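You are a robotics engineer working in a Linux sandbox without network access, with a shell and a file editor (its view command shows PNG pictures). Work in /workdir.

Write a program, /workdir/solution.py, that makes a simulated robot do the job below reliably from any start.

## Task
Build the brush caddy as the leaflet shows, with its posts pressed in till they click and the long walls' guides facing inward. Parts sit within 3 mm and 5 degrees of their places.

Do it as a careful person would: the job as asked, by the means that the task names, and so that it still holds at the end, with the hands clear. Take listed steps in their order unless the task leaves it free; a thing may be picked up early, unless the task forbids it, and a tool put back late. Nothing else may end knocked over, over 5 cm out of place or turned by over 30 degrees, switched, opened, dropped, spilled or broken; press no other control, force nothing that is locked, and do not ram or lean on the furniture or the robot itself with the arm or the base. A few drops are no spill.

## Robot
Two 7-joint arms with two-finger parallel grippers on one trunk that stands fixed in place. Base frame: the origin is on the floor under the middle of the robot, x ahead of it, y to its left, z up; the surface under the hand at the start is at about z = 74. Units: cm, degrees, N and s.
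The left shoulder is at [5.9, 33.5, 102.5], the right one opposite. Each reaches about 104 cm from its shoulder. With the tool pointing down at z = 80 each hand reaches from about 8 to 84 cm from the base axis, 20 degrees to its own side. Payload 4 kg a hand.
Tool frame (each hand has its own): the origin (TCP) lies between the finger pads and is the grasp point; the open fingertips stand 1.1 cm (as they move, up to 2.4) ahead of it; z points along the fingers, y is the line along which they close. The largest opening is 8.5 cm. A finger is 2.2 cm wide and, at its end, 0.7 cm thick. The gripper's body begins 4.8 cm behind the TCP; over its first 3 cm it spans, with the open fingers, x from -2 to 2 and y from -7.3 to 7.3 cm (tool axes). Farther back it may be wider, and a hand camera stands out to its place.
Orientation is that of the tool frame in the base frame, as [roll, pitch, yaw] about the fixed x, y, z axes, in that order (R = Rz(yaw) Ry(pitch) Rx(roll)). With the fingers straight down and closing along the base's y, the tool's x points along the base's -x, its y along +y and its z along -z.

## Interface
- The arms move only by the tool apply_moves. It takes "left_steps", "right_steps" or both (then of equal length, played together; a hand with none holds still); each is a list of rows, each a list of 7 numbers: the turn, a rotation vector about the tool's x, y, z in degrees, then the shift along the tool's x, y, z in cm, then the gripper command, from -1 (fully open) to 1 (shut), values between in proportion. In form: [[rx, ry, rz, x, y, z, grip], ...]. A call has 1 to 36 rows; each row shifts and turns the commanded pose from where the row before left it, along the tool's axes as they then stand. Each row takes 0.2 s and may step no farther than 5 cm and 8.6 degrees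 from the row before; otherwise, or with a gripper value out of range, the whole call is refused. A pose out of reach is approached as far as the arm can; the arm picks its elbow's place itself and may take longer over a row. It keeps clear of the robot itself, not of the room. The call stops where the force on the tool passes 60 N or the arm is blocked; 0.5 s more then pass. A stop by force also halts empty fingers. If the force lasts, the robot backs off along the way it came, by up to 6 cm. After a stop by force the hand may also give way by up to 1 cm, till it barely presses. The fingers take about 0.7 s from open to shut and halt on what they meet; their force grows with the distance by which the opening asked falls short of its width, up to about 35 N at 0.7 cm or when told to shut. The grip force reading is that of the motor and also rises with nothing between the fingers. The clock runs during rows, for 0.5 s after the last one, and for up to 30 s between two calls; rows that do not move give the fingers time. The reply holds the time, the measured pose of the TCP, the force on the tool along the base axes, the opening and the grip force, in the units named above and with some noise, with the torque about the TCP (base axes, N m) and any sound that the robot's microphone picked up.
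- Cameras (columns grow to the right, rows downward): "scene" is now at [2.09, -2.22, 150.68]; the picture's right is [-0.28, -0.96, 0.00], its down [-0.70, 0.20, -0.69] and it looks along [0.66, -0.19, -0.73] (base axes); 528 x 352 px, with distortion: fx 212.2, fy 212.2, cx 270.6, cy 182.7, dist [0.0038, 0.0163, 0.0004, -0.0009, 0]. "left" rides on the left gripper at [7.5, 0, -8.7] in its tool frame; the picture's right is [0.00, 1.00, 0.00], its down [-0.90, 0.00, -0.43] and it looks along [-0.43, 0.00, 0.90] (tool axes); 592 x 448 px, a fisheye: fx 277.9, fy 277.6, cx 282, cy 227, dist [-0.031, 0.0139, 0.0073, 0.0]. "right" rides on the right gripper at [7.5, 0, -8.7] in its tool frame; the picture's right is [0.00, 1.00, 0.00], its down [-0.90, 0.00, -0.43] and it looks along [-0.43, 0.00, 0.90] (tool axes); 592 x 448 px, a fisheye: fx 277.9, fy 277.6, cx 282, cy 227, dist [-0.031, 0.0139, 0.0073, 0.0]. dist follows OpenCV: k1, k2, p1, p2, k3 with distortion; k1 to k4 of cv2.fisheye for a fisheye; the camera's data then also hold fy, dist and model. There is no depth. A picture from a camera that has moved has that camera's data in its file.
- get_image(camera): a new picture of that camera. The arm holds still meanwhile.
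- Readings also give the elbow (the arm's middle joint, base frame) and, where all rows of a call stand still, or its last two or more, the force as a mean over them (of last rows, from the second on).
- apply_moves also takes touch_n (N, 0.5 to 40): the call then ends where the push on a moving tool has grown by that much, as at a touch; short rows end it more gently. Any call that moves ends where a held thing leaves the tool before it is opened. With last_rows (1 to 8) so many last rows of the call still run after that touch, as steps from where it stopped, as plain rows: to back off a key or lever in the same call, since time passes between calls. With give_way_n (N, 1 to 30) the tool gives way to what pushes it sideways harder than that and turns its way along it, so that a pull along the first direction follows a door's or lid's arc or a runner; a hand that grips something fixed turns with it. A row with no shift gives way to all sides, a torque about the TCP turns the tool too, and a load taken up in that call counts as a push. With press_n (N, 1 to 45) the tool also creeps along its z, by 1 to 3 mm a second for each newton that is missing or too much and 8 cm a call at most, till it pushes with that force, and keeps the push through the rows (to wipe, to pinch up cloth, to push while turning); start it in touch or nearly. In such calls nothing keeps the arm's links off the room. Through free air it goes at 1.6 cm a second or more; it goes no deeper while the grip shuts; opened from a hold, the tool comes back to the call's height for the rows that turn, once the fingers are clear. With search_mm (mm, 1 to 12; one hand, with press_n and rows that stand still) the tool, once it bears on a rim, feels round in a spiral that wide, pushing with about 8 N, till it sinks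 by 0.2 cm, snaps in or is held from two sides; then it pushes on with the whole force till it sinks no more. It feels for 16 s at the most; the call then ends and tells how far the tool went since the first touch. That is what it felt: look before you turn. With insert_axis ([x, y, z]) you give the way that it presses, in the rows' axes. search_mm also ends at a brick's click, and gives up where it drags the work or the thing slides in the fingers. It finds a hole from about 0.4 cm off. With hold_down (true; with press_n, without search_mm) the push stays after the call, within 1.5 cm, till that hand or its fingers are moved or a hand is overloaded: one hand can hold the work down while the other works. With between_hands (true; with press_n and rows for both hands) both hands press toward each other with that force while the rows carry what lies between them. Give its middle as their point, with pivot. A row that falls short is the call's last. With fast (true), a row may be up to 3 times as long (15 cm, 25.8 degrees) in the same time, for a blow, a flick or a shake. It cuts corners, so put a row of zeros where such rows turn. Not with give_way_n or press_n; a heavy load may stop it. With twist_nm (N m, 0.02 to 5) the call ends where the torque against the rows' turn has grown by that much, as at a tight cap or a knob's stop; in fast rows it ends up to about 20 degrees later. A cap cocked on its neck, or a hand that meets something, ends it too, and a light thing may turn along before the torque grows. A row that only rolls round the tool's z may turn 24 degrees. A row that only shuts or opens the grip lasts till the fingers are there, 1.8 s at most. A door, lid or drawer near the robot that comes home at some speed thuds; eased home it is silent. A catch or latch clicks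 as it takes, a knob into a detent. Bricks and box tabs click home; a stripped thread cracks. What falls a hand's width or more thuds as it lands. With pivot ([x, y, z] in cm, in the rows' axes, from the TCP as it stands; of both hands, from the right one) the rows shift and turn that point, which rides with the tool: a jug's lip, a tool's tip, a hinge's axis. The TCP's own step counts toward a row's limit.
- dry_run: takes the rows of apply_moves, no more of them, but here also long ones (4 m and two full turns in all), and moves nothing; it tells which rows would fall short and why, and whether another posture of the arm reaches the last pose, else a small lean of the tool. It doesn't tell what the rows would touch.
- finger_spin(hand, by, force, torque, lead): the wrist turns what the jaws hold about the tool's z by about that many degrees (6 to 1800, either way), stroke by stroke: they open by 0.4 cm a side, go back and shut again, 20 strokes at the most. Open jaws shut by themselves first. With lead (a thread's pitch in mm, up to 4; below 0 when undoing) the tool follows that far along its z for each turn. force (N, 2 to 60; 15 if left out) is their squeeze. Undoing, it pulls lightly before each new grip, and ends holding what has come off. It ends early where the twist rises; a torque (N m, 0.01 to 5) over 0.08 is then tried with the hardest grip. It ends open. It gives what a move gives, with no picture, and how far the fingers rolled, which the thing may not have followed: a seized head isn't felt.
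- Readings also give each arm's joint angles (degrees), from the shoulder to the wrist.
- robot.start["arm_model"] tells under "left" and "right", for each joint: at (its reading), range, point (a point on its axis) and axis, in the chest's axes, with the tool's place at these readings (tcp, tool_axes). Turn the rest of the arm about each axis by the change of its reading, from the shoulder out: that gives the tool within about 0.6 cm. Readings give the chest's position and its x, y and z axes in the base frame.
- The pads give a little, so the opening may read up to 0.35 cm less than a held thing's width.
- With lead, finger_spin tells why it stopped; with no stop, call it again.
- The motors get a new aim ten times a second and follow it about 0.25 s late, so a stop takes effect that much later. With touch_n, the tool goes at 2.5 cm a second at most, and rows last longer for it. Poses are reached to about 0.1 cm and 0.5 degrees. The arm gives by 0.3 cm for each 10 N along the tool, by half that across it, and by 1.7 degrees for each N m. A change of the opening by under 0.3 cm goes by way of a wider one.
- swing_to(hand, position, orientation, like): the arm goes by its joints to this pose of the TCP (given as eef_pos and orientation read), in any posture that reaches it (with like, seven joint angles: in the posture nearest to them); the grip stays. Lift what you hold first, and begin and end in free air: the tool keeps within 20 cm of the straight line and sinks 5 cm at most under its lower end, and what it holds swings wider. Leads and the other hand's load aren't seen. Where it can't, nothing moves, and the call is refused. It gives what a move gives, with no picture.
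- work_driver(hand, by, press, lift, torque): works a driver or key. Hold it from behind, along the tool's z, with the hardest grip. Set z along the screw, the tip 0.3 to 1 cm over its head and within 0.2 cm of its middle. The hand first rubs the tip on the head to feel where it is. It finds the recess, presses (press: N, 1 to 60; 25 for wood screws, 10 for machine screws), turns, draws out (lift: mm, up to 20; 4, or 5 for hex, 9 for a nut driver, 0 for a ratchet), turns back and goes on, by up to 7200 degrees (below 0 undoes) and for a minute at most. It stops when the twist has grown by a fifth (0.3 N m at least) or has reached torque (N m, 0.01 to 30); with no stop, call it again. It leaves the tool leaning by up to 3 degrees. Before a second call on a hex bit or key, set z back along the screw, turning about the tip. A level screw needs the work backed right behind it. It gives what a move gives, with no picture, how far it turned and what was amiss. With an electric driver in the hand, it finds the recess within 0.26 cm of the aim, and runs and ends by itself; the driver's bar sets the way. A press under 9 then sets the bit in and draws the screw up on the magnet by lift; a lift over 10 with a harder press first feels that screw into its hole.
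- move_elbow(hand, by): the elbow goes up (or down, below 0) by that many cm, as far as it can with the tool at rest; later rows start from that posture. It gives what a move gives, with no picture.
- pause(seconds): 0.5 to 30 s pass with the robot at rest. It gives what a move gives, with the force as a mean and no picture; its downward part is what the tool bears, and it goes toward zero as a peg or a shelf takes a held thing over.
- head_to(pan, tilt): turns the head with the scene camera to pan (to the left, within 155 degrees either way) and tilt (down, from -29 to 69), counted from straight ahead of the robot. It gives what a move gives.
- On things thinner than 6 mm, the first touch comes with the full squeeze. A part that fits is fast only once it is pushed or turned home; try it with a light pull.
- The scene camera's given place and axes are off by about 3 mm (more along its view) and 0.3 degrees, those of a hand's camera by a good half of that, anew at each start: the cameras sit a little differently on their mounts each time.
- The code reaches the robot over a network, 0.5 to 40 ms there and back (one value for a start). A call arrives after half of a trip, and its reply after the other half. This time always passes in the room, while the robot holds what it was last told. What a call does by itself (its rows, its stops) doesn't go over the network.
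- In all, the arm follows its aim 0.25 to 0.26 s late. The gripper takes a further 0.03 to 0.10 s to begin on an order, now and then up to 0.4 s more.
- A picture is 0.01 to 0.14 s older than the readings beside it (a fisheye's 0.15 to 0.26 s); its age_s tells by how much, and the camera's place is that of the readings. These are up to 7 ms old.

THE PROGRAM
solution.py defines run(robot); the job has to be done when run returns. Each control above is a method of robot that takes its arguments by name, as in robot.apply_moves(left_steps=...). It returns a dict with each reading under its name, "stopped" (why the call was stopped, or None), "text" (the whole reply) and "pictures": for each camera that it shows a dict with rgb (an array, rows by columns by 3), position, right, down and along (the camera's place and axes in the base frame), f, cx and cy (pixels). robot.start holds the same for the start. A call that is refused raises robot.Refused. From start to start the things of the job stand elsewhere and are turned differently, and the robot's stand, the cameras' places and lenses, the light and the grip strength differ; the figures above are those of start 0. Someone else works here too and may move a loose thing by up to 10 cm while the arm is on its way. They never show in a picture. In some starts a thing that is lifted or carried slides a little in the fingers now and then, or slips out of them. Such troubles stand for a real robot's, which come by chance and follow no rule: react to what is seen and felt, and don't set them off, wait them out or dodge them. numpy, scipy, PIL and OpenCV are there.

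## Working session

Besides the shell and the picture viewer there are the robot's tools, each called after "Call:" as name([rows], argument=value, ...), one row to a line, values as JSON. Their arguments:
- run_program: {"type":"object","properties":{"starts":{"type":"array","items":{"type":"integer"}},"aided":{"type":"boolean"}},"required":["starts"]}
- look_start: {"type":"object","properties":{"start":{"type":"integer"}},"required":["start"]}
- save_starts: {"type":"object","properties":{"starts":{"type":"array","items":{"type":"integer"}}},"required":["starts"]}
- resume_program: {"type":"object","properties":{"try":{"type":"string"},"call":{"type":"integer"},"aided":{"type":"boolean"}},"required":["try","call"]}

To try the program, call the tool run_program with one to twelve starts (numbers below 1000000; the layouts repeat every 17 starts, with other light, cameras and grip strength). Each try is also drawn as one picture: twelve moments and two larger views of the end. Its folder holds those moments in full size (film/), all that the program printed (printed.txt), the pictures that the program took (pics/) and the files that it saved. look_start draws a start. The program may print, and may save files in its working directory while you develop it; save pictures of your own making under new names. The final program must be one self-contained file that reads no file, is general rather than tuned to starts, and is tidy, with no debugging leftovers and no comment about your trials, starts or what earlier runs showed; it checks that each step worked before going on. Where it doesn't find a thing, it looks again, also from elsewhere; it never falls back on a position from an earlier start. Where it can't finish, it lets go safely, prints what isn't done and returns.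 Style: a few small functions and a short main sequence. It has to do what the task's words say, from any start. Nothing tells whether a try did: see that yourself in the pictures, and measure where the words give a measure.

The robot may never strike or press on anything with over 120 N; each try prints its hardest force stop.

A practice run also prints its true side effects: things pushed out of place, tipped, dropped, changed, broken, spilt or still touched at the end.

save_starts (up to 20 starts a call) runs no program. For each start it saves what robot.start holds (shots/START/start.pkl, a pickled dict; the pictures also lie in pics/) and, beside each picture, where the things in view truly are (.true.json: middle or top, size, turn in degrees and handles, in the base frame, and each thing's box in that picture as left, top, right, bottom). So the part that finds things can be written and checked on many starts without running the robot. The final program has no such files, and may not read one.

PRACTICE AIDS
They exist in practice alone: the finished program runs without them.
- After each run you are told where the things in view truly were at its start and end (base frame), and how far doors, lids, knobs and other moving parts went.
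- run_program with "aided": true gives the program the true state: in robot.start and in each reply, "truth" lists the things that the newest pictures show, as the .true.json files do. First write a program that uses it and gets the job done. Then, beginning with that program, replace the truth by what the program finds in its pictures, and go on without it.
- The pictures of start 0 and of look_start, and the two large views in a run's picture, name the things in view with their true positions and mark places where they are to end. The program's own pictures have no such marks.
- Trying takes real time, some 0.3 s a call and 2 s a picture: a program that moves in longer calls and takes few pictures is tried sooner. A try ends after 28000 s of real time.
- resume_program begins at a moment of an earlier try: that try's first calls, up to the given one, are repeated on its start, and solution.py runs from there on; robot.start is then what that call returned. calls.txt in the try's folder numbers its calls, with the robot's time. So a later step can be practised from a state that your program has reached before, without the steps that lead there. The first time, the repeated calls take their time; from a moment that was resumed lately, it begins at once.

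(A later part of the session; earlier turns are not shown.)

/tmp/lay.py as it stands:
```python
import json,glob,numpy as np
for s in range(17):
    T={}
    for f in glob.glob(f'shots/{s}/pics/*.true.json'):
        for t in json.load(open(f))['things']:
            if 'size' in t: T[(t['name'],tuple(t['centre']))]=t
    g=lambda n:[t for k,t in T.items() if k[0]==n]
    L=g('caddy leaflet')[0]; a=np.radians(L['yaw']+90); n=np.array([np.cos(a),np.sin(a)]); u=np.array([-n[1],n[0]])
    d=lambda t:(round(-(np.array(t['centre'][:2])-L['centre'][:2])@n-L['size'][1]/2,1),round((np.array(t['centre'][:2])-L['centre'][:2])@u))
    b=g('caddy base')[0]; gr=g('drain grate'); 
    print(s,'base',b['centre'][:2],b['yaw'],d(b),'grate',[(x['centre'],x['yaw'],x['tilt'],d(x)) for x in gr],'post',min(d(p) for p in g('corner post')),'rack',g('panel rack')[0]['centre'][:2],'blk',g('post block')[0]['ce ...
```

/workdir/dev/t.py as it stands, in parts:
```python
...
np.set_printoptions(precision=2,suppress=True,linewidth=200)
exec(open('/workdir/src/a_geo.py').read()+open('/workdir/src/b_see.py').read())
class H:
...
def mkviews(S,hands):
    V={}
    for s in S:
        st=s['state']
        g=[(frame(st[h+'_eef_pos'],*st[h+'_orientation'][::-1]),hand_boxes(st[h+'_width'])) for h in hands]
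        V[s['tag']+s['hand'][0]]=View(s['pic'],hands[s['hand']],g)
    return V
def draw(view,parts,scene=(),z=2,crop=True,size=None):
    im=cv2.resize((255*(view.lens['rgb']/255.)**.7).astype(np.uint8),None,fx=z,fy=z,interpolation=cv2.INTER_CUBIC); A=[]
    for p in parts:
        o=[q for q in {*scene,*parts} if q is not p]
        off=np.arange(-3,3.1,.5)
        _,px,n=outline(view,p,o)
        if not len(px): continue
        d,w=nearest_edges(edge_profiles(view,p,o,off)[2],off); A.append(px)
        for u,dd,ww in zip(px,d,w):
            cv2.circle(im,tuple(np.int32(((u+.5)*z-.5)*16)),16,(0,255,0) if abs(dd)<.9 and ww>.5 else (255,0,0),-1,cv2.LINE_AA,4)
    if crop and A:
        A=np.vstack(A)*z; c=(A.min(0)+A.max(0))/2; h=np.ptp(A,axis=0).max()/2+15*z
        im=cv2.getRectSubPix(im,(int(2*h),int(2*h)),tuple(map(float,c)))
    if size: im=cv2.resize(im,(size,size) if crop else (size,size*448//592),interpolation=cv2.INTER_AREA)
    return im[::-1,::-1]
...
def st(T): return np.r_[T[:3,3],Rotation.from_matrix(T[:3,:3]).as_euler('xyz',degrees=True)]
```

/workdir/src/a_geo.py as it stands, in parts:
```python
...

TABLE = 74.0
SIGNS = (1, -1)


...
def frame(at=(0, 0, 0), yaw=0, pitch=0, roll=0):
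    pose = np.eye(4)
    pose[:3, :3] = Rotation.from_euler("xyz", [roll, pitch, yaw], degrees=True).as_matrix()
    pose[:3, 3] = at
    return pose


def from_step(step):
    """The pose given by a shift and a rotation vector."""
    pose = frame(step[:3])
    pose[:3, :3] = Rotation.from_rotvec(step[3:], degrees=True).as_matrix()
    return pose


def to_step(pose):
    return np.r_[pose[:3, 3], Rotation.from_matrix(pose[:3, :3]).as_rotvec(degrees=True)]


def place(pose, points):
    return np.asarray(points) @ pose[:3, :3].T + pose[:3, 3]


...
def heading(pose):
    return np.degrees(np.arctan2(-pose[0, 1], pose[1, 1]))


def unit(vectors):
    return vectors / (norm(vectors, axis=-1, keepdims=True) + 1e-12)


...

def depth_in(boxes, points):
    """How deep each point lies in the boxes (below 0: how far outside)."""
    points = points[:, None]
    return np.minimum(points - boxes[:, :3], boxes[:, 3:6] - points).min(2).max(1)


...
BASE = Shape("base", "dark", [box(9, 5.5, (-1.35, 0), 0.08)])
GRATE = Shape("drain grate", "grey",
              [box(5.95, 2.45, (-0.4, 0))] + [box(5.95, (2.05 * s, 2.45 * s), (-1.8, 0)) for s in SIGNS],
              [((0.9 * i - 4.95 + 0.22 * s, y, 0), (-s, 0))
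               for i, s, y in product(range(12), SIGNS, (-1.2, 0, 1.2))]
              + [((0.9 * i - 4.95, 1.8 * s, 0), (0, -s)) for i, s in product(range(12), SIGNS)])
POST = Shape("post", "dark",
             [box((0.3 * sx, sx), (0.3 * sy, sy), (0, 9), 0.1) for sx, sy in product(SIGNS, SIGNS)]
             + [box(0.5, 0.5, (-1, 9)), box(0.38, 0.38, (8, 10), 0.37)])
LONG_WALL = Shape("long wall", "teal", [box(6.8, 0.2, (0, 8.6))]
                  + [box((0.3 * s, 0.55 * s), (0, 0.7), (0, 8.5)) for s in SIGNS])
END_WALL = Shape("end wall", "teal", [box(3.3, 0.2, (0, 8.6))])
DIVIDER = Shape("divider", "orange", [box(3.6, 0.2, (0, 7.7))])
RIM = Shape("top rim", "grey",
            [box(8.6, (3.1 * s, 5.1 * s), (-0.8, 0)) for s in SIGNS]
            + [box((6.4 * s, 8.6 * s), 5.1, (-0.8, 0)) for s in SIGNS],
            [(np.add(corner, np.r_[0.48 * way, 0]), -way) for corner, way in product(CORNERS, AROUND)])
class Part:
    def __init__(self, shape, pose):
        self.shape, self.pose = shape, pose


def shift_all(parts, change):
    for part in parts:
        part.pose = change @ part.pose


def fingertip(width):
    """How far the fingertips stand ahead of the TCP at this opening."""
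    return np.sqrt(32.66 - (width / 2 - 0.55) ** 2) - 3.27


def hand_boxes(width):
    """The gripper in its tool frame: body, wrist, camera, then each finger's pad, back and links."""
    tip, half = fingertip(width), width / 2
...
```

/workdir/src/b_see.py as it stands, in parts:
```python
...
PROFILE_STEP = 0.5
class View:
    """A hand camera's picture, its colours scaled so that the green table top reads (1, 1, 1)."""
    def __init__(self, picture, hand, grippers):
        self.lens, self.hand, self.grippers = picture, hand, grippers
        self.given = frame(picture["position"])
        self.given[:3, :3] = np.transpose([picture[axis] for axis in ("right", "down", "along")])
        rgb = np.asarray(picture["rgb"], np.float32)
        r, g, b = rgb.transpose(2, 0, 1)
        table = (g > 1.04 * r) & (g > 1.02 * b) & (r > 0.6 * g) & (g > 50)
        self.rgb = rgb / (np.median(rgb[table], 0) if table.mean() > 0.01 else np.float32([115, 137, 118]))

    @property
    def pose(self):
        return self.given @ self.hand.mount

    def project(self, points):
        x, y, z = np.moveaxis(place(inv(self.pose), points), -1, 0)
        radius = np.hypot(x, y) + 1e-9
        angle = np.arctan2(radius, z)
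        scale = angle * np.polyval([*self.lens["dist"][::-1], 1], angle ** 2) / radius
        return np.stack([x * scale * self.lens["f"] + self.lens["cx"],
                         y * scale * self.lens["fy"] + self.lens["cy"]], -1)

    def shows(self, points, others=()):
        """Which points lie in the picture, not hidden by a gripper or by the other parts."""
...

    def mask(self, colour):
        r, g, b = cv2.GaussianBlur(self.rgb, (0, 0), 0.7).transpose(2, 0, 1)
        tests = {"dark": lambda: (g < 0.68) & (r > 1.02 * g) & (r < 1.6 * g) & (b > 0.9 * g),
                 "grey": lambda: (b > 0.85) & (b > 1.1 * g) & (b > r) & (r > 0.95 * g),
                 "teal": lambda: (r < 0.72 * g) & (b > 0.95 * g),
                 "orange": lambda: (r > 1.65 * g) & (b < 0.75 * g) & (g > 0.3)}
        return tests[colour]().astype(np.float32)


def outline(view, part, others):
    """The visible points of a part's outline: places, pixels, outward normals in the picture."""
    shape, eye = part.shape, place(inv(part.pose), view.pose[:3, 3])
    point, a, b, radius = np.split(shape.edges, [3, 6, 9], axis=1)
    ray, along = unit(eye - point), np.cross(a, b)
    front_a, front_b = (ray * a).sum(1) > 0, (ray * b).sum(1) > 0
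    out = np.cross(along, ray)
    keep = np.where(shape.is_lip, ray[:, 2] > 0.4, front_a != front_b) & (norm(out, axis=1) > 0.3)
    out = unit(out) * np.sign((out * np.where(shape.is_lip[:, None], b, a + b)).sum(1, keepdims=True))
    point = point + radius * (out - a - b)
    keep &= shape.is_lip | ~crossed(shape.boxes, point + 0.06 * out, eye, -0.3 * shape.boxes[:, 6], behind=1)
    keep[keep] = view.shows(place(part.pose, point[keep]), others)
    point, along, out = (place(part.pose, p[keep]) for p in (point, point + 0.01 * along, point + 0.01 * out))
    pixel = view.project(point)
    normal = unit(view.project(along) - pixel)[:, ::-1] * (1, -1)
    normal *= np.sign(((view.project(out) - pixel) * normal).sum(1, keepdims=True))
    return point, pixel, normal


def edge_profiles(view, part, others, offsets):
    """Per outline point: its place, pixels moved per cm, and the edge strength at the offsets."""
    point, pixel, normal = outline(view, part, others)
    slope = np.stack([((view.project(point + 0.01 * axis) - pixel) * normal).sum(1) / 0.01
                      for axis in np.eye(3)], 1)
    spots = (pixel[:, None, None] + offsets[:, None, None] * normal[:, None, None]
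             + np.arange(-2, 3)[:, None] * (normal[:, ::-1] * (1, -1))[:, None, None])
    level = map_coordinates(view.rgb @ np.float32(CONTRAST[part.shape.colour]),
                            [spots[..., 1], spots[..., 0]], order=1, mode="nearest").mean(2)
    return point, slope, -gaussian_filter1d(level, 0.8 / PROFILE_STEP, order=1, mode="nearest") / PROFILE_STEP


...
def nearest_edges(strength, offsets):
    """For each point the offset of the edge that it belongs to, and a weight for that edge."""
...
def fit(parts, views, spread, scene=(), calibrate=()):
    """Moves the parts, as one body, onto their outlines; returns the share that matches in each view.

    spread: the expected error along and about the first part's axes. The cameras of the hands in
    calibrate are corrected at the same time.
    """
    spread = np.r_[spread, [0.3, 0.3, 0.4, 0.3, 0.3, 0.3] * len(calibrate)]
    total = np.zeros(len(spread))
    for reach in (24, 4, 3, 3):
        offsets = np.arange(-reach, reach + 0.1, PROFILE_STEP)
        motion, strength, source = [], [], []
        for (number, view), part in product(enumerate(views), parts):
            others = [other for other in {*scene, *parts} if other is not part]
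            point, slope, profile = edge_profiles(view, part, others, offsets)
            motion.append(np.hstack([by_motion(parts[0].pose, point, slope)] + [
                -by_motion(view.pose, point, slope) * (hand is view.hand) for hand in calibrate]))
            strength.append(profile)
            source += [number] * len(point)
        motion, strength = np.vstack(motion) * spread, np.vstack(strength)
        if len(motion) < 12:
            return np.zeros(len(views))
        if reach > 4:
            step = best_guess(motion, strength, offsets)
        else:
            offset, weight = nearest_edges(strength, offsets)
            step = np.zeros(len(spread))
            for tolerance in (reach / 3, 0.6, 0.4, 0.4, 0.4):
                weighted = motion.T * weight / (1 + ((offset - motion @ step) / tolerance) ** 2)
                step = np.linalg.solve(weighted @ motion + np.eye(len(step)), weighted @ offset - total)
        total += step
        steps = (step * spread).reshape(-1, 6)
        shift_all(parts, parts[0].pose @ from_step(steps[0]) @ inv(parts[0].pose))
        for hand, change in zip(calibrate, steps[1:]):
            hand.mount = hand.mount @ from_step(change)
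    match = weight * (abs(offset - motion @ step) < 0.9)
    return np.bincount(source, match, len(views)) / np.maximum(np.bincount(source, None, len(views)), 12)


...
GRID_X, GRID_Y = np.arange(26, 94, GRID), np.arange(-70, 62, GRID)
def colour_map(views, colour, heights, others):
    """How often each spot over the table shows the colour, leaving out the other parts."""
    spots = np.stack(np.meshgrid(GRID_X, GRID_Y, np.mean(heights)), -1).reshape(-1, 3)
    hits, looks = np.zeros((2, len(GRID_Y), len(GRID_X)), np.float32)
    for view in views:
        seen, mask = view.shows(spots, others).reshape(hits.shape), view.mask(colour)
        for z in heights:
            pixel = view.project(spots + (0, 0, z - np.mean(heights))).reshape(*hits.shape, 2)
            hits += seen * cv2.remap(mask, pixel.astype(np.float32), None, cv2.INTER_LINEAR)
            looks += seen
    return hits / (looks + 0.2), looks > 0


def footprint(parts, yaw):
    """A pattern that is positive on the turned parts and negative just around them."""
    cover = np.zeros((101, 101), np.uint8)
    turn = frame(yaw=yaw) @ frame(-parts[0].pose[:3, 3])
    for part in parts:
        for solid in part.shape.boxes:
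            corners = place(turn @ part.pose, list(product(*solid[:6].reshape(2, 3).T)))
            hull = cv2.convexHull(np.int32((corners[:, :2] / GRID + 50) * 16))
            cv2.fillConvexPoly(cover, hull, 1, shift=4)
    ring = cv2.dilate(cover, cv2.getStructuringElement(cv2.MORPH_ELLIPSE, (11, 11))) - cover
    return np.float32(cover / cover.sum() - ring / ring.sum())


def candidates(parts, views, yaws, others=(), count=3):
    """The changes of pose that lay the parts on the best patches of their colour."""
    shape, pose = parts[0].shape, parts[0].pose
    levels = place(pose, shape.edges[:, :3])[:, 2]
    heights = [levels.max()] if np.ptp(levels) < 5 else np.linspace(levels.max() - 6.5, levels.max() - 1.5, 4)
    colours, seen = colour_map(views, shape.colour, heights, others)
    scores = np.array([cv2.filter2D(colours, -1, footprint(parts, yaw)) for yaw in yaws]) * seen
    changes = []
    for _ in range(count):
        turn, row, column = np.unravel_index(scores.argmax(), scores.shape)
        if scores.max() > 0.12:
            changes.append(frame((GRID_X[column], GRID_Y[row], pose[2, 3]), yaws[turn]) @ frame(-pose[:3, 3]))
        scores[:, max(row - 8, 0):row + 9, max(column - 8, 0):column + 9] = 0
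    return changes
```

```bash
cd /workdir; sed -i "s/    L=g('caddy leaflet')\[0\];/    L=(g('caddy leaflet')+[dict(yaw=-90,centre=[999,0,0],size=[0,0,0])])[0];/; s/min(d(p) for p in g('corner post'))/min([d(p) for p in g('corner post')]+[(999,)])/; s/g('post block')\[0\]\['centre'\]\[:2\]/[x['centre'][:2] for x in g('post block')]/" /tmp/lay.py; python3 /tmp/lay.py | sed 's/np.float64//g'
```

```text
0 base [55.4, -9.7] -94.0 ((21.2), 22) grate [([66.9, -18.2, 75.7], -80.0, 21, ((9.1), 14))] post ((7.1), -13) rack [54.0, 17.0] blk [[56.3, -36.4]]
1 base [48.4, -11.8] -6.0 ((22.5), 13) grate [([48.6, -51.3, 75.7], 14.0, 21, ((18.9), -26))] post ((11.9), -13) rack [49.0, 22.0] blk [[47.0, -34.6]]
2 base [47.4, -0.6] -74.0 ((23.0), 26) grate [([39.3, 0.0, 76.1], -119.0, 12, ((31.2), 27))] post ((6.7), 0) rack [48.1, 28.0] blk [[53.6, -30.1]]
3 base [58.6, -9.5] 108.0 ((940.4), -10) grate [([74.0, -54.6, 75.7], 77.0, 21, ((925.0), -55))] post ((925.0), -45) rack [64.0, 22.0] blk []
4 base [55.4, 3.0] 126.0 ((25.3), 17) grate [([46.9, -33.2, 76.5], -179.0, 0, ((31.9), -19))] post ((10.7), -20) rack [59.0, 32.0] blk [[57.2, -26.7]]
5 base [51.9, -1.9] -70.0 ((947.1), -2) grate [([49.5, -7.3, 76.5], -13.0, 0, ((949.5), -7))] post ((931.6), -36) rack [53.2, 27.7] blk [[54.8, -31.0]]
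6 base [49.5, -8.7] 173.0 ((949.5), -9) grate [([47.8, -5.0, 76.5], -159.0, 0, ((951.2), -5))] post ((933.0), -44) rack [54.0, 22.0] blk [[55.5, -35.4]]
7 base [50.4, -10.7] -89.0 ((19.1), 29) grate [([52.7, -21.7, 76.5], 59.0, 0, ((16.4), 18))] post ((9.0), -9) rack [49.0, 17.0] blk [[49.0, -39.7]]
8 base [57.4, 3.5] -169.0 ((941.6), 4) grate [([70.6, 1.3, 75.8], -2.0, 9, ((928.4), 1))] post ((922.7), -15) rack [64.0, 32.0] blk [[64.4, -21.4]]
9 base [66.0, 8.0] -90.0 ((933.0), 8) grate [([53.7, 8.3, 74.9], 179.0, 0, ((945.3), 8))] post ((922.9), -10) rack [63.3, 37.9] blk []
10 base [50.1, -4.4] 103.0 ((948.9), -4) grate [([69.9, -15.7, 74.9], 89.0, 0, ((929.1), -16))] post ((926.6), -44) rack [58.0, 23.2] blk [[61.7, -35.2]]
11 base [57.7, 0.0] -79.0 ((19.6), 20) grate [([49.0, -2.9, 75.7], 81.0, 21, ((28.2), 17))] post ((9.4), -18) rack [57.8, 28.0] blk [[57.1, -29.1]]
12 base [54.0, 4.3] -105.0 ((21.3), 23) grate [([64.3, -42.9, 75.7], -71.0, 21, ((9.3), -24))] post ((8.4), 3) rack [50.9, 33.2] blk [[55.1, -23.0]]
13 base [52.6, 4.8] -167.0 ((28.1), 28) grate [([70.2, -41.3, 74.9], -160.0, 0, ((9.7), -18))] post ((10.5), -11) rack [59.0, 32.0] blk [[58.8, -26.3]]
14 base [60.4, -3.9] 178.0 ((12.6), 10) grate [([42.5, 4.2, 74.9], 167.0, 0, ((30.0), 19))] post ((13.3), -9) rack [54.0, 32.0] blk [[50.8, -26.3]]
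15 base [59.7, 3.5] -75.0 ((939.3), 4) grate [([47.1, -18.0, 75.7], -92.0, 21, ((951.9), -18))] post ((926.9), -31) rack [56.9, 32.7] blk []
16 base [55.0, 4.4] -83.0 ((944.0), 4) grate [([55.2, -7.3, 75.7], -152.0, 21, ((943.8), -7))] post ((935.0), -35) rack [54.0, 32.0] blk [[54.0, -26.0]]
```

```bash
cd /workdir; python3 - <<'E'
import re
s=open('src/b_see.py').read()
s=s.replace('''    keep[keep] = view.shows(place(part.pose, point[keep]), others)
''','''    keep &= (place(part.pose, point)[:, 2] > BOARDS) | (not part.stands)
    keep[keep] = view.shows(place(part.pose, point[keep]), others)
''')
s=s.replace('''    turn = frame(yaw=yaw) @ frame(-parts[0].pose[:3, 3])
''','''    turn = frame(yaw=yaw) @ frame(-middle(parts))
''')
a=s.index('def candidates')
s=s[:a]+'''def candidates(parts, views, yaws, others, count):
    """The changes of pose that lay the parts on the best patches of their colour."""
    top = parts[0].corners[:, 2].max()
    heights = np.linspace(top - 6.5, top - 1.5, 4) if parts[0].stands else [top]
    colours, seen = colour_map(views, parts[0].shape.colour, heights, others)
    scores = np.array([cv2.filter2D(colours, -1, footprint(parts, yaw)) for yaw in yaws]) * seen
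    changes = []
    for _ in range(count):
        turn, row, column = np.unravel_index(scores.argmax(), scores.shape)
        if scores.max() > 0.12:
            changes.append(frame((GRID_X[column], GRID_Y[row], 0), yaws[turn]) @ frame(-middle(parts)))
        scores[:, max(row - 8, 0):row + 9, max(column - 8, 0):column + 9] = 0
    return changes


def fit_best(parts, views, changes, spread, scene=()):
    """Fits the parts from several first guesses and keeps the best; returns the share that matches."""
    best, poses = 0, [part.pose for part in parts]
    for trial in [[Part(part.shape, change @ part.pose) for part in parts] for change in changes]:
        share = fit(trial, views, spread, [other for other in scene if other not in parts])
        if share > best:
            best, poses = share, [part.pose for part in trial]
    for part, pose in zip(parts, poses):
        part.pose = pose
    return best
'''
s=s.replace("            return np.zeros(len(views))\n","            return 0.0\n")
s=s.replace("returns the share that matches in each view.","returns the share of them that matches.")
s=s.replace("        motion, strength, source = [], [], []\n        for (number, view), part in product(enumerate(views), parts):","        motion, strength = [], []\n        for view, part in product(views, parts):")
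s=s.replace("            source += [number] * len(point)\n","")
s=s.replace('''    match = weight * (abs(offset - motion @ step) < 0.9)
    return np.bincount(source, match, len(views)) / np.maximum(np.bincount(source, None, len(views)), 12)
''','''    return (weight * (abs(offset - motion @ step) < 0.9)).sum() / (len(weight) + 10)
''')
s=s.replace('''            corners = place(turn @ part.pose, list(product(*solid[:6].reshape(2, 3).T)))
''','''            corners = place(turn @ part.pose, lattice([solid], 2))
''')
open('src/b_see.py','w').write(s)
s=open('src/a_geo.py').read()
s=s.replace("TABLE = 74.0\n","TABLE = 74.0\nBOARDS = 76.0  # upright parts are hidden below this height, in the rack, the block or the base\n")
s=s.replace('''def depth_in(''','''def lattice(boxes, count):
    """Points spread through the boxes, so many along each side."""
    return np.array([point for solid in boxes for point in product(*np.linspace(solid[:3], solid[3:6], count).T)])


def depth_in(''')
s=s.replace('''        self.shape, self.pose = shape, pose

''','''        self.shape, self.pose = shape, pose

    @property
    def corners(self):
        return place(self.pose, lattice(self.shape.boxes, 2))

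    @property
    def stands(self):
        return np.ptp(self.corners[:, 2]) > 7


def middle(parts):
    return np.mean([part.pose[:3, 3] for part in parts], 0) * (1, 1, 0)

''')
open('src/a_geo.py','w').write(s)
E
cat > dev/t1.py <<'E'
exec(open('/workdir/dev/t.py').read())
FLAT=(.5,.5,.1,.1,.1,2)
ims=[]
for s in (2,5,8,12,3,9):
    S,_=pickle.load(open(f'runs/006_start{s}/shots.pkl','rb'))
    hands={n:H(n) for n in('left','right')}; V=mkviews(S,hands); vs=list(V.values()); sv=vs[:4]
    T={}
    for x in S:
        for t in x['truth']:
            if 'size' in t: T[t['name']]=(t['centre'],t['yaw'],t['tilt'])
    t0=time.time()
    def find(parts,yaws,others,name,spread=FLAT,n=3):
        c=candidates(parts,sv,yaws,others,n)
        qs=[fit([Part(p.shape,k@p.pose) for p in parts],sv,spread,others) for k in c]
        q=fit_best(parts,sv,c,spread,others); print('  ',name,np.array(qs),st(parts[0].pose),T.get(name),round(time.time()-t0,1))
    print(s)
    base=Part(BASE,frame((0,0,75.55)))
    find([base],np.arange(0,180,3),[],'caddy base')
    q=fit([base],vs,FLAT,calibrate=list(hands.values())); print('   ',round(q,2),st(base.pose),[to_step(h.mount) for h in hands.values()])
    rim=Part(RIM,frame((0,0,77.4)));find([rim],np.arange(0,180,3),[],'top rim')
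    posts=[Part(POST,frame((0,6*i,75.65))) for i in range(4)]
    find(posts,np.arange(-90,90,2),[rim],'corner post')
    walls=[Part(LONG_WALL,frame((x,0,74.6),90)) for x in (0,5.5)]+[Part(END_WALL,frame((-5.95,y,74.6),90)) for y in (-5.8,5.8)]
    find(walls,np.arange(-180,180,3),[],'long wall panel')
    dv=Part(DIVIDER,frame((0,0,74.6)));find([dv],np.arange(0,180,3),walls,'dividing panel')
    g=Part(GRATE,frame((0,0,76.6)));find([g],np.arange(0,180,4),[rim]+posts,'drain grate',(.7,.5,.7,4,8,4))
E
python3 dev/t1.py
```

```text
2
   caddy base [0.5  0.22 0.4 ] [ 47.14  -0.57  75.43   0.01  -0.02 105.04] ([47.4, -0.6, 74.8], -74.0, 0) 2.6
    0.79 [ 47.38  -0.66  75.54   0.05  -0.01 106.18] [array([ 0.12,  0.07, -0.06,  0.03, -0.32, -0.03]), array([ 0.05,  0.07,  0.1 , -0.27, -0.03,  0.35])]
   top rim [0.77 0.41 0.42] [ 55.46 -30.2   77.56   0.01  -0.    89.58] ([55.4, -30.1, 77.0], -90.0, 0) 6.7
   corner post [0.76 0.3  0.57] [ 63.58 -39.26  75.57  -0.04  -0.01  -0.39] ([63.6, -39.1, 80.2], -90.0, 0) 11.8
   long wall panel [0.97 0.48 0.41] [53.13 28.18 74.49 -0.02  0.03 92.15] ([52.9, 28.2, 78.9], -88.0, 0) 16.2
   dividing panel [0.84 0.25 0.14] [40.65 27.65 74.59 -0.01  0.   91.9 ] ([40.6, 27.8, 78.4], -88.0, 0) 18.8
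   drain grate [0.82 0.53 0.56] [39.09 -0.14 76.97 -7.98 -8.51 60.79] ([39.3, 0.0, 76.1], -119.0, 12) 22.9
5
   caddy base [0.67 0.35 0.3 ] [ 52.2   -1.96  75.33  -0.     0.01 109.54] ([51.9, -1.9, 74.8], -70.0, 0) 2.9
    0.8 [ 51.98  -1.93  75.49   0.     0.01 109.63] [array([ 0.05,  0.08,  0.23, -0.01, -0.11, -0.07]), array([-0.05, -0.21, -0.18, -0.04,  0.09,  0.08])]
   top rim [0.81 0.48 0.49] [ 56.58 -30.42  77.31   0.01  -0.06 111.05] ([56.5, -30.4, 77.0], -69.0, 0) 5.9
   corner post [0.77 0.37 0.26] [ 67.4  -35.89  75.46  -0.03  -0.01  20.96] ([67.4, -35.8, 80.2], -69.0, 0) 11.2
   long wall panel [0.95 0.5  0.42] [58.22 27.95 74.58 -0.07  0.03 93.2 ] ([57.9, 27.9, 78.9], -87.0, 0) 15.9
   dividing panel [0.86 0.4  0.06] [45.71 27.19 74.6  -0.   -0.   92.97] ([45.7, 27.2, 78.4], -87.0, 0) 18.4
   drain grate [0.93 0.69 0.17] [ 49.55  -7.36  77.35  -0.11   0.08 166.65] ([49.5, -7.3, 76.5], -13.0, 0) 22.3
8
   caddy base [0.37 0.76 0.32] [57.07  3.33 75.31 -0.01 -0.03 11.21] ([57.4, 3.5, 74.8], -169.0, 0) 2.3
    0.87 [57.38  3.53 75.51  0.03 -0.   11.42] [array([-0.08,  0.12,  0.16, -0.13,  0.17, -0.39]), array([ 0.1 ,  0.08, -0.08, -0.01,  0.15,  0.09])]
   top rim [0.67 0.42 0.32] [ 66.25 -21.84  77.28   0.03  -0.02  75.91] ([66.2, -21.8, 77.0], -104.0, 0) 5.9
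   corner post [0.91 0.75 0.73] [ 72.05 -32.57  75.39  -0.04  -0.01 -13.68] ([72.0, -32.6, 80.2], -104.0, 0) 11.2
   long wall panel [0.96 0.54 0.17] [68.97 32.01 74.56  0.    0.04 89.96] ([68.7, 32.0, 78.9], -90.0, 0) 16.8
   dividing panel [0.9  0.9  0.25] [56.53 32.01 74.54 -0.01  0.   89.57] ([56.5, 32.0, 78.4], -90.0, 0) 19.9
   drain grate [0.88 0.22 0.33] [70.76  1.34 76.64  2.16  8.39 -2.48] ([70.6, 1.3, 75.8], -2.0, 9) 23.9
12
   caddy base [0.76 0.38 0.48] [53.87  4.16 75.66 -0.01  0.07 75.23] ([54.0, 4.3, 74.8], -105.0, 0) 2.5
    0.97 [53.98  4.34 75.56  0.02  0.07 75.26] [array([-0.01, -0.01,  0.18, -0.18,  0.2 ,  0.04]), array([-0.03, -0.04, -0.24, -0.01,  0.13, -0.12])]
   top rim [0.71 0.37 0.45] [ 56.86 -23.19  77.45   0.01   0.    82.46] ([56.9, -23.2, 77.0], -97.0, 0) 5.8
   corner post [0.85 0.7  0.63] [ 63.83 -33.18  75.54  -0.04  -0.02  -7.56] ([63.8, -33.2, 80.2], -97.0, 0) 10.7
   long wall panel [0.95 0.44 0.46] [55.82 32.97 74.6  -0.04  0.   88.36] ([55.6, 33.0, 78.9], -91.0, 0) 15.9
   dividing panel [0.91 0.12 0.36] [43.35 33.32 74.64 -0.   -0.   88.73] ([43.4, 33.4, 78.4], -91.0, 0) 19.1
   drain grate [0.85 0.33 0.73] [ 63.99 -42.95  76.54 -18.51  -0.28 108.25] ([64.3, -42.9, 75.7], -71.0, 21) 23.1
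3
   caddy base [0.73 0.48 0.43] [ 58.6   -9.44  75.52   0.     0.01 107.77] ([58.6, -9.5, 74.8], 108.0, 0) 3.0
    0.96 [ 58.58  -9.48  75.52   0.02  -0.01 107.84] [array([ 0.03, -0.16, -0.16,  0.2 ,  0.09, -0.12]), array([ 0.  , -0.05, -0.04, -0.13, -0.05, -0.04])]
   top rim [0.79 0.53 0.49] [ 65.79 -36.05  77.43   0.02  -0.02  90.02] ([65.8, -36.0, 77.0], -90.0, 0) 6.4
   corner post [0.82 0.54 0.75] [ 73.9  -44.97  75.48  -0.07  -0.    -0.45] ([74.0, -45.0, 80.2], -90.0, 0) 11.7
   long wall panel [0.94 0.57 0.15] [68.99 22.01 74.47 -0.03  0.01 90.06] ([68.7, 22.0, 78.9], -90.0, 0) 16.8
   dividing panel [0.92 0.92 0.16] [56.51 21.99 74.51  0.    0.01 89.73] ([56.5, 22.0, 78.4], -90.0, 0) 19.8
   drain grate [0.15 0.15 0.05] [ 26.88 -44.45  76.22   2.59  -9.11  45.22] ([74.0, -54.6, 75.7], 77.0, 21) 24.0
9
   caddy base [0.68 0.37 0.35] [66.08  7.93 75.47 -0.01  0.03 89.81] ([66.0, 8.0, 74.8], -90.0, 0) 2.8
    0.97 [65.88  8.12 75.47 -0.01  0.02 89.99] [array([ 0.09, -0.18,  0.02,  0.03,  0.13, -0.07]), array([ 0.03, -0.1 , -0.34, -0.33, -0.  , -0.02])]
   top rim [0.64 0.32 0.41] [ 66.92 -18.02  77.29   0.02  -0.03  83.85] ([66.9, -18.1, 77.0], -96.0, 0) 6.0
   corner post [0.9  0.72 0.68] [ 74.09 -27.86  75.5   -0.04  -0.    -5.85] ([74.1, -28.0, 80.2], -96.0, 0) 11.7
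   long wall panel [0.95 0.44 0.16] [68.16 38.18 74.54  0.03  0.03 92.11] ([68.0, 38.1, 78.9], -88.0, 0) 17.0
   dividing panel [0.9  0.41 0.36] [55.73 37.7  74.51 -0.01  0.   91.84] ([55.8, 37.6, 78.4], -88.0, 0) 20.2
   drain grate [0.37 0.82 0.17] [53.59  8.41 75.7  -0.13 -0.09 -0.6 ] ([53.7, 8.3, 74.9], 179.0, 0) 24.7
```

```bash
cd /workdir; python3 - <<'E'
s=open('src/b_see.py').read()
a=s.index('    def mask(self, colour):'); b=s.index('def outline')
s=s[:a].rstrip()+'\n\n\n'+s[b:]
s=s.replace('''np.float32([115, 137, 118]))
''','''np.float32([115, 137, 118]))
        r, g, b = cv2.GaussianBlur(self.rgb, (0, 0), 0.7).transpose(2, 0, 1)
        self.masks = {"dark": (g < 0.68) & (r > 1.02 * g) & (r < 1.6 * g) & (b > 0.9 * g),
                      "grey": (b > 0.85) & (b > 1.1 * g) & (b > r) & (r > 0.95 * g),
                      "teal": (r < 0.72 * g) & (b > 0.95 * g),
                      "orange": (r > 1.65 * g) & (b < 0.75 * g) & (g > 0.3)}
''')
s=s.replace("view.mask(colour)","np.float32(view.masks[colour])")
s=s.replace("Moves the parts, as one body, onto their outlines; returns the share of them that matches.","Moves the parts, as one body, onto their outlines in the pictures.")
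s=s.replace("            return 0.0\n","            return\n")
s=s.replace('''    return (weight * (abs(offset - motion @ step) < 0.9)).sum() / (len(weight) + 10)
''','''

def agreement(parts, views, scene=()):
    """The share of the parts' outlines that lies on an edge with their own colour inside."""
    marks, offsets = [np.zeros(10)], np.arange(-3, 3.1, PROFILE_STEP)
    for view, part in product(views, parts):
        seen = outline(view, part, {*scene, *parts})
        offset, weight = nearest_edges(edge_profiles(view, part, *seen[1:], offsets), offsets)
        inside = np.int32(seen[1][:, None] - np.arange(1, 4)[:, None] * seen[2][:, None] + 0.5)
        coloured = view.masks[part.shape.colour][inside[..., 1], inside[..., 0]].any(1)
        marks.append(weight * (abs(offset) < 1) * coloured)
    return np.concatenate(marks).mean()
''')
s=s.replace('''def edge_profiles(view, part, others, offsets):
    """Per outline point: its place, pixels moved per cm, and the edge strength at the offsets."""
    point, pixel, normal = outline(view, part, others)
    slope = np.stack([((view.project(point + 0.01 * axis) - pixel) * normal).sum(1) / 0.01
                      for axis in np.eye(3)], 1)
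''','''def edge_profiles(view, part, pixel, normal, offsets):
    """For each pixel, the strength of the part's edge at these offsets along its normal."""
''')
s=s.replace("    return point, slope, -gaussian_filter1d(","    return -gaussian_filter1d(")
s=s.replace('''            others = [other for other in {*scene, *parts} if other is not part]
            point, slope, profile = edge_profiles(view, part, others, offsets)
''','''            point, pixel, normal = outline(view, part, {*scene, *parts})
            slope = np.stack([((view.project(point + 0.01 * axis) - pixel) * normal).sum(1) / 0.01
                              for axis in np.eye(3)], 1)
''')
s=s.replace("            strength.append(profile)\n","            strength.append(edge_profiles(view, part, pixel, normal, offsets))\n")
s=s.replace("def outline(view, part, others):","def outline(view, part, scene):")
s=s.replace("view.shows(place(part.pose, point[keep]), others)","view.shows(place(part.pose, point[keep]), scene - {part})")
s=s.replace('''    best, poses = 0, [part.pose for part in parts]
''','''    best, poses, others = 0, [part.pose for part in parts], set(scene) - set(parts)
''')
s=s.replace('''        share = fit(trial, views, spread, [other for other in scene if other not in parts])
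''','''        fit(trial, views, spread, others)
        share = agreement(trial, views, others)
''')
s=s.replace("returns the share that matches.","returns its agreement.")
open('src/b_see.py','w').write(s)
s=open('dev/t.py').read()
s=s.replace("o=[q for q in {*scene,*parts} if q is not p]","o={*scene,*parts}").replace("edge_profiles(view,p,o,off)[2]","edge_profiles(view,p,px,n,off)")
open('dev/t.py','w').write(s)
s=open('dev/t1.py').read()
s=s.replace("qs=[fit([Part(p.shape,k@p.pose) for p in parts],sv,spread,others) for k in c]","qs=[fit_best([Part(p.shape,p.pose) for p in parts],sv,[k],spread,others) for k in c]")
s=s.replace("q=fit([base],vs,FLAT,calibrate=list(hands.values())); print('   ',round(q,2),st(base.pose),[to_step(h.mount) for h in hands.values()])","fit([base],vs,FLAT,calibrate=list(hands.values())); print('   ',np.array([agreement([base],[v]) for v in vs]))")
s=s.replace("print('  ',name,np.array(qs),st(parts[0].pose),T.get(name),round(time.time()-t0,1))","print('  ',name,np.array(qs),np.array([agreement(parts,[v],others) for v in vs]))")
open('dev/t1.py','w').write(s)
E
python3 dev/t1.py
```

```text
2
   caddy base [0.49 0.22 0.4 ] [0.44 0.57 0.08 0.52 0.16 0.26 0.2  0.25]
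    [0.83 0.77 0.07 0.8  0.66 0.77 0.63 0.68]
   top rim [0.8  0.34 0.37] [0.58 0.74 0.   0.9  0.   0.65 0.63 0.65]
   corner post [0.79 0.28 0.61] [0.67 0.86 0.   0.7  0.   0.3  0.49 0.74]
   long wall panel [0.92 0.47 0.39] [0.96 0.71 0.84 0.   0.81 0.   0.63 0.69]
   dividing panel [0.84 0.28 0.14] [0.78 0.   0.63 0.   0.58 0.   0.   0.49]
   drain grate [0.7  0.5  0.45] [0.79 0.59 0.   0.   0.76 0.8  0.72 0.82]
5
   caddy base [0.57 0.3  0.28] [0.27 0.8  0.17 0.84 0.35 0.13 0.16 0.33]
    [0.69 0.8  0.31 0.84 0.73 0.82 0.55 0.77]
   top rim [0.83 0.37 0.42] [0.66 0.77 0.   0.92 0.   0.87 0.74 0.86]
   corner post [0.75 0.36 0.27] [0.5  0.9  0.   0.61 0.   0.53 0.73 0.87]
   long wall panel [0.94 0.48 0.41] [0.95 0.9  0.85 0.   0.84 0.   0.91 0.82]
   dividing panel [0.86 0.4  0.06] [0.78 0.09 0.74 0.   0.7  0.   0.   0.34]
   drain grate [0.9  0.66 0.19] [0.78 0.95 0.   0.92 0.79 0.89 0.77 0.96]
8
   caddy base [0.38 0.72 0.32] [0.67 0.65 0.73 0.67 0.42 0.14 0.05 0.33]
    [0.67 0.84 0.72 0.71 0.78 0.83 0.68 0.67]
   top rim [0.66 0.3  0.22] [0.55 0.62 0.   0.78 0.   0.83 0.5  0.64]
   corner post [0.87 0.7  0.7 ] [0.86 0.84 0.26 0.87 0.   0.74 0.76 0.69]
   long wall panel [0.96 0.53 0.16] [0.92 0.9  0.96 0.   0.95 0.   0.91 0.84]
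   dividing panel [0.9  0.9  0.23] [0.84 0.41 0.78 0.   0.75 0.   0.47 0.77]
   drain grate [0.57 0.09 0.32] [0.79 0.59 0.77 0.06 0.74 0.93 0.73 0.84]
12
   caddy base [0.77 0.38 0.5 ] [0.9  0.64 0.9  0.27 0.02 0.7  0.03 0.55]
    [0.9  0.94 0.89 0.76 0.92 0.93 0.81 0.81]
   top rim [0.72 0.26 0.33] [0.48 0.66 0.   0.92 0.   0.86 0.65 0.64]
   corner post [0.88 0.7  0.65] [0.72 0.92 0.   0.88 0.   0.61 0.53 0.67]
   long wall panel [0.89 0.39 0.43] [0.95 0.68 0.76 0.   0.84 0.35 0.48 0.67]
   dividing panel [0.91 0.12 0.36] [0.84 0.   0.84 0.   0.66 0.16 0.   0.69]
   drain grate [0.85 0.25 0.7 ] [0.   0.81 0.   0.84 0.   0.82 0.67 0.  ]
3
   caddy base [0.74 0.46 0.47] [0.42 0.94 0.34 0.91 0.34 0.9  0.06 0.9 ]
    [0.91 0.94 0.82 0.91 0.63 0.9  0.62 0.9 ]
   top rim [0.82 0.36 0.42] [0.66 0.75 0.   0.9  0.   0.88 0.   0.88]
   corner post [0.85 0.54 0.77] [0.85 0.79 0.   0.84 0.   0.83 0.   0.83]
   long wall panel [0.96 0.55 0.12] [0.91 0.96 0.95 0.29 0.96 0.   0.96 0.  ]
   dividing panel [0.87 0.88 0.15] [0.84 0.81 0.53 0.   0.69 0.   0.56 0.  ]
   drain grate [0.17 0.15 0.01] [0.   0.17 0.   0.   0.   0.   0.   0.  ]
9
   caddy base [0.58 0.31 0.24] [0.69 0.35 0.89 0.15 0.92 0.12 0.87 0.17]
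    [0.72 0.93 0.91 0.69 0.91 0.7  0.87 0.62]
   top rim [0.66 0.21 0.28] [0.51 0.6  0.55 0.82 0.19 0.81 0.07 0.82]
   corner post [0.89 0.7  0.67] [0.76 0.9  0.78 0.91 0.63 0.9  0.56 0.9 ]
   long wall panel [0.95 0.43 0.08] [0.9  0.8  0.95 0.   0.95 0.   0.95 0.  ]
   dividing panel [0.9  0.39 0.37] [0.84 0.   0.8  0.   0.83 0.   0.83 0.  ]
   drain grate [0.34 0.8  0.19] [0.77 0.84 0.79 0.2  0.77 0.27 0.77 0.23]
```

```bash
cd /workdir; cat > src/c_move.py <<'E'


# ---------------------------------------------------------------- moving

DOWN = frame(pitch=180)
UPPER_ARM, FOREARM, WRIST_TO_TCP, WIDE_OPEN = 42.0, 31.4, 30.9, 8.5
ELBOW_UP = [0, 20, -20, 90, 10, 72, 138]


def tool(at, yaw, tilt=0):
    return frame(at, yaw, -tilt) @ DOWN


def aimed(at, yaw, tilt, distance):
    """The tool pose from which the hand's camera looks at a point."""
    return tool(at, yaw, tilt) @ frame(np.multiply((0.43, 0, -0.9), distance) - (7.5, 0, -8.7))


def lean_and_yaw(pose):
    """A tool pose as seven numbers: place, lean from straight down (a rotation vector), yaw."""
    lean = unit(np.cross(pose[:3, 2], (0, 0, 1))) * np.degrees(np.arccos(np.clip(-pose[2, 2], -1, 1)))
    return np.r_[pose[:3, 3], lean, heading(from_step(np.r_[0, 0, 0, -lean]) @ pose)]


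def wrapped(angle):
    return (angle + 180) % 360 - 180


class Hand:
    def __init__(self, name, side):
        self.name, self.side, self.shoulder = name, side, np.array([5.9, 33.5 * side, 102.5])
        self.pose, self.width, self.twist = np.eye(4), WIDE_OPEN, 0
        self.mount, self.opening, self.load = np.eye(4), WIDE_OPEN, None

    def posture(self, pose):
        """The arm at a tool pose, elbow up: its reach and bearing, the wrist's bend and twist."""
        span = place(pose, (0, 0, -WRIST_TO_TCP)) - self.shoulder
        along = min((UPPER_ARM ** 2 - FOREARM ** 2 + span @ span) / (2 * norm(span)), UPPER_ARM)
        up = unit(np.cross(span, np.cross((0, 0.2 * self.side, 1), span)))
        elbow = along * unit(span) + np.sqrt(UPPER_ARM ** 2 - along ** 2) * up
        x, y, z = unit(span - elbow) @ pose[:3, :3]
        return norm(span), *np.degrees([np.arctan2(span[1], span[0]), np.arccos(z), -self.side * np.arctan2(y, x)])

    def strain(self, pose):
        """Near 0 for an easy pose, 10 and more for one at the arm's limits."""
        reach, _, bend, twist = self.posture(pose)
        excess = [(reach - 67) / 1.7, (35 - bend) / 5, (bend - 100) / 4, (abs(twist) - 145) / 7]
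        return (np.clip(excess, 0, None) ** 2).sum()

    def course(self, goal, unwind):
        """The ends of a straight move; with unwind it turns the way round that the wrist allows."""
        start, end = lean_and_yaw(self.pose), lean_and_yaw(goal)
        turn = wrapped(end[6] - start[6])
        if unwind:
            _, bearing, _, twist = self.posture(goal)
            needed = bearing - self.posture(self.pose)[1] - self.side * (twist - self.twist)
            turn += 360 * round((needed - turn) / 360)
        end[6] = start[6] + turn
        return start, end

    def rows(self, start, end, count):
        poses = [from_step(at[:6]) @ tool((0, 0, 0), at[6]) for at in np.linspace(start, end, count + 1)]
        return [self.row(to_step(inv(before) @ after)) for before, after in zip(poses, poses[1:])]

    def row(self, step=np.zeros(6)):
        return [*step[3:].tolist(), *step[:3].tolist(), float(1 - 2 * self.opening / WIDE_OPEN)]

    def bringing(self, pose):
        """The tool pose that brings the load to this pose."""
        return pose @ inv(self.load.pose) @ self.pose


class Rig:
    """The robot, with the latest readings."""

    def __init__(self, robot):
        self.robot, self.hands = robot, (Hand("left", 1), Hand("right", -1))
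        self.read(robot.start)

    def other(self, hand):
        return self.hands[hand is self.hands[0]]

    def read(self, reply):
        for hand in self.hands:
            pose = frame(reply[f"{hand.name}_eef_pos"], *reply[f"{hand.name}_orientation"][::-1])
            if hand.load:
                shift_all([hand.load], pose @ inv(hand.pose))
            hand.pose, hand.width = pose, reply[f"{hand.name}_width"]
            hand.twist = reply[f"{hand.name}_joint angles"][6]
        return reply

    def send(self, rows, **options):
        """Plays each hand's rows until they end or the robot stops."""
        for first in range(0, max(map(len, rows.values())), 36):
            steps = {f"{hand.name}_steps": own[first:first + 36] for hand, own in rows.items()}
            reply = self.read(self.robot.apply_moves(**steps, **options))
            if reply["stopped"]:
                break
        return reply

    def move(self, goals, step=4.5, unwind=False, **options):
        """Moves the hands straight to their goals, by at most step a row."""
        courses = {hand: hand.course(goal, unwind) for hand, goal in goals.items()}
        count = 1 + int(max(max(norm(way[:3]) / step, (norm(way[3:6]) + abs(way[6])) / 8.4)
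                            for way in (end - start for start, end in courses.values())))
        return self.send({hand: hand.rows(*course, count) for hand, course in courses.items()}, **options)

    def swing(self, hand, goal):
        angles = Rotation.from_matrix(goal[:3, :3]).as_euler("xyz", degrees=True)
        self.read(self.robot.swing_to(hand=hand.name, position=goal[:3, 3].tolist(), orientation=angles.tolist(),
                                      like=ELBOW_UP[:6] + [float(hand.posture(goal)[3])]))

    def travel(self, goals):
        """Moves the hands through the free air over the parts."""
        self.move(goals, unwind=True, **{})
        for hand, goal in goals.items():
            if not near(hand.pose, goal, 1.5, 4):
                self.swing(hand, goal)

    def settle(self, hand, goal, point):
        """Corrects the pose until this point of the tool is where it should be."""
        for _ in range(6):
            self.move({hand: goal})
            if near(hand.pose @ frame(point), goal @ frame(point), 0.04, 0.25):
                break

    def fingers(self, hand, opening):
        hand.opening = opening
        return self.send({hand: [hand.row()]})

    def look(self):
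        self.read(self.robot.pause(seconds=0.5))
        grippers = [(hand.pose, hand_boxes(hand.width)) for hand in self.hands]
        return [View(self.robot.get_image(camera=hand.name)["pictures"][hand.name], hand, grippers)
                for hand in self.hands]
E
cat >> src/a_geo.py <<'E'
E
python3 - <<'E'
s=open('/workdir/src/a_geo.py').read()
s=s.replace('''def unit(vectors):''','''def near(pose, other, distance, angle):
    step = to_step(inv(pose) @ other)
    return norm(step[:3]) < distance and norm(step[3:]) < angle


def unit(vectors):''')
open('/workdir/src/a_geo.py','w').write(s)
E
cat > /tmp/j.py <<'E'
exec(open('/workdir/dev/t.py').read()+open('/workdir/src/c_move.py').read())
for s in (2,5,8,12):
    S,log=pickle.load(open(f'runs/006_start{s}/shots.pkl','rb'))
    for h,T,P,j,e in log:
        H=Hand(h,1 if h=='left' else -1)
        c=lean_and_yaw(P); assert near(from_step(c[:6])@tool((0,0,0),c[6]),P,1e-6,1e-4)
        if s in(2,8): print(h,np.array(H.posture(P)),j,round(H.strain(P),1))
E
python3 /tmp/j.py
```

```text
left [ 50.85 -18.4   72.77 134.52] [-17.7, 15.4, -45.5, 93.0, 14.9, 72.6, 134.8] 0.0
right [ 50.62  18.19  72.23 134.5 ] [-8.4, 13.0, -32.2, 93.7, 10.4, 71.3, 139.2] 0.0
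left [ 62.53  -6.98  80.1  139.7 ] [-11.3, 37.4, -36.3, 63.5, 24.6, 82.1, 133.6] 0.0
right [ 62.31   6.72  79.71 139.94] [-6.9, 34.9, -25.3, 64.5, 17.4, 80.0, 138.4] 0.0
left [ 48.58 -23.44  59.81 -24.63] [18.2, 22.5, -6.2, 98.9, 2.9, 58.7, -15.4] 0.0
right [ 48.63  22.2   60.14 -23.65] [23.9, 22.1, 3.3, 99.1, -1.3, 58.9, -10.4] 0.0
left [ 40.61   3.13  49.87 -92.94] [5.7, 6.8, 11.2, 115.3, -43.0, 59.4, -76.9] 0.0
right [ 40.7   -5.16  51.34 -91.57] [14.0, 6.5, 22.7, 115.3, -43.3, 61.9, -74.4] 0.0
left [ 50.76 -18.59  72.88 134.04] [-32.3, 25.2, -73.2, 92.9, 28.9, 77.9, 120.5] 0.0
right [ 50.76  18.42  72.46 134.24] [3.5, 11.5, -17.4, 93.8, 6.7, 71.0, 142.7] 0.0
left [ 62.65  -7.02  80.22 139.99] [-19.3, 44.1, -59.2, 62.8, 40.7, 88.1, 124.4] 0.0
right [ 62.49   6.65  80.06 140.12] [-0.4, 33.6, -12.3, 64.2, 9.5, 79.3, 143.7] 0.0
left [ 56.14 -14.94  66.99 -14.55] [-0.4, 35.1, -24.9, 81.2, 15.3, 67.3, -16.7] 0.0
right [ 58.09  22.1   68.95 -20.64] [33.2, 35.8, 20.5, 77.7, -12.4, 68.9, -2.0] 0.0
left [ 49.09   8.12  57.86 -89.4 ] [-16.9, 20.3, -10.7, 97.4, -35.9, 62.2, -81.2] 0.0
right [ 48.69   1.28  52.12 -96.99] [27.2, 21.0, 36.7, 99.6, -52.5, 68.1, -75.2] 0.0
```

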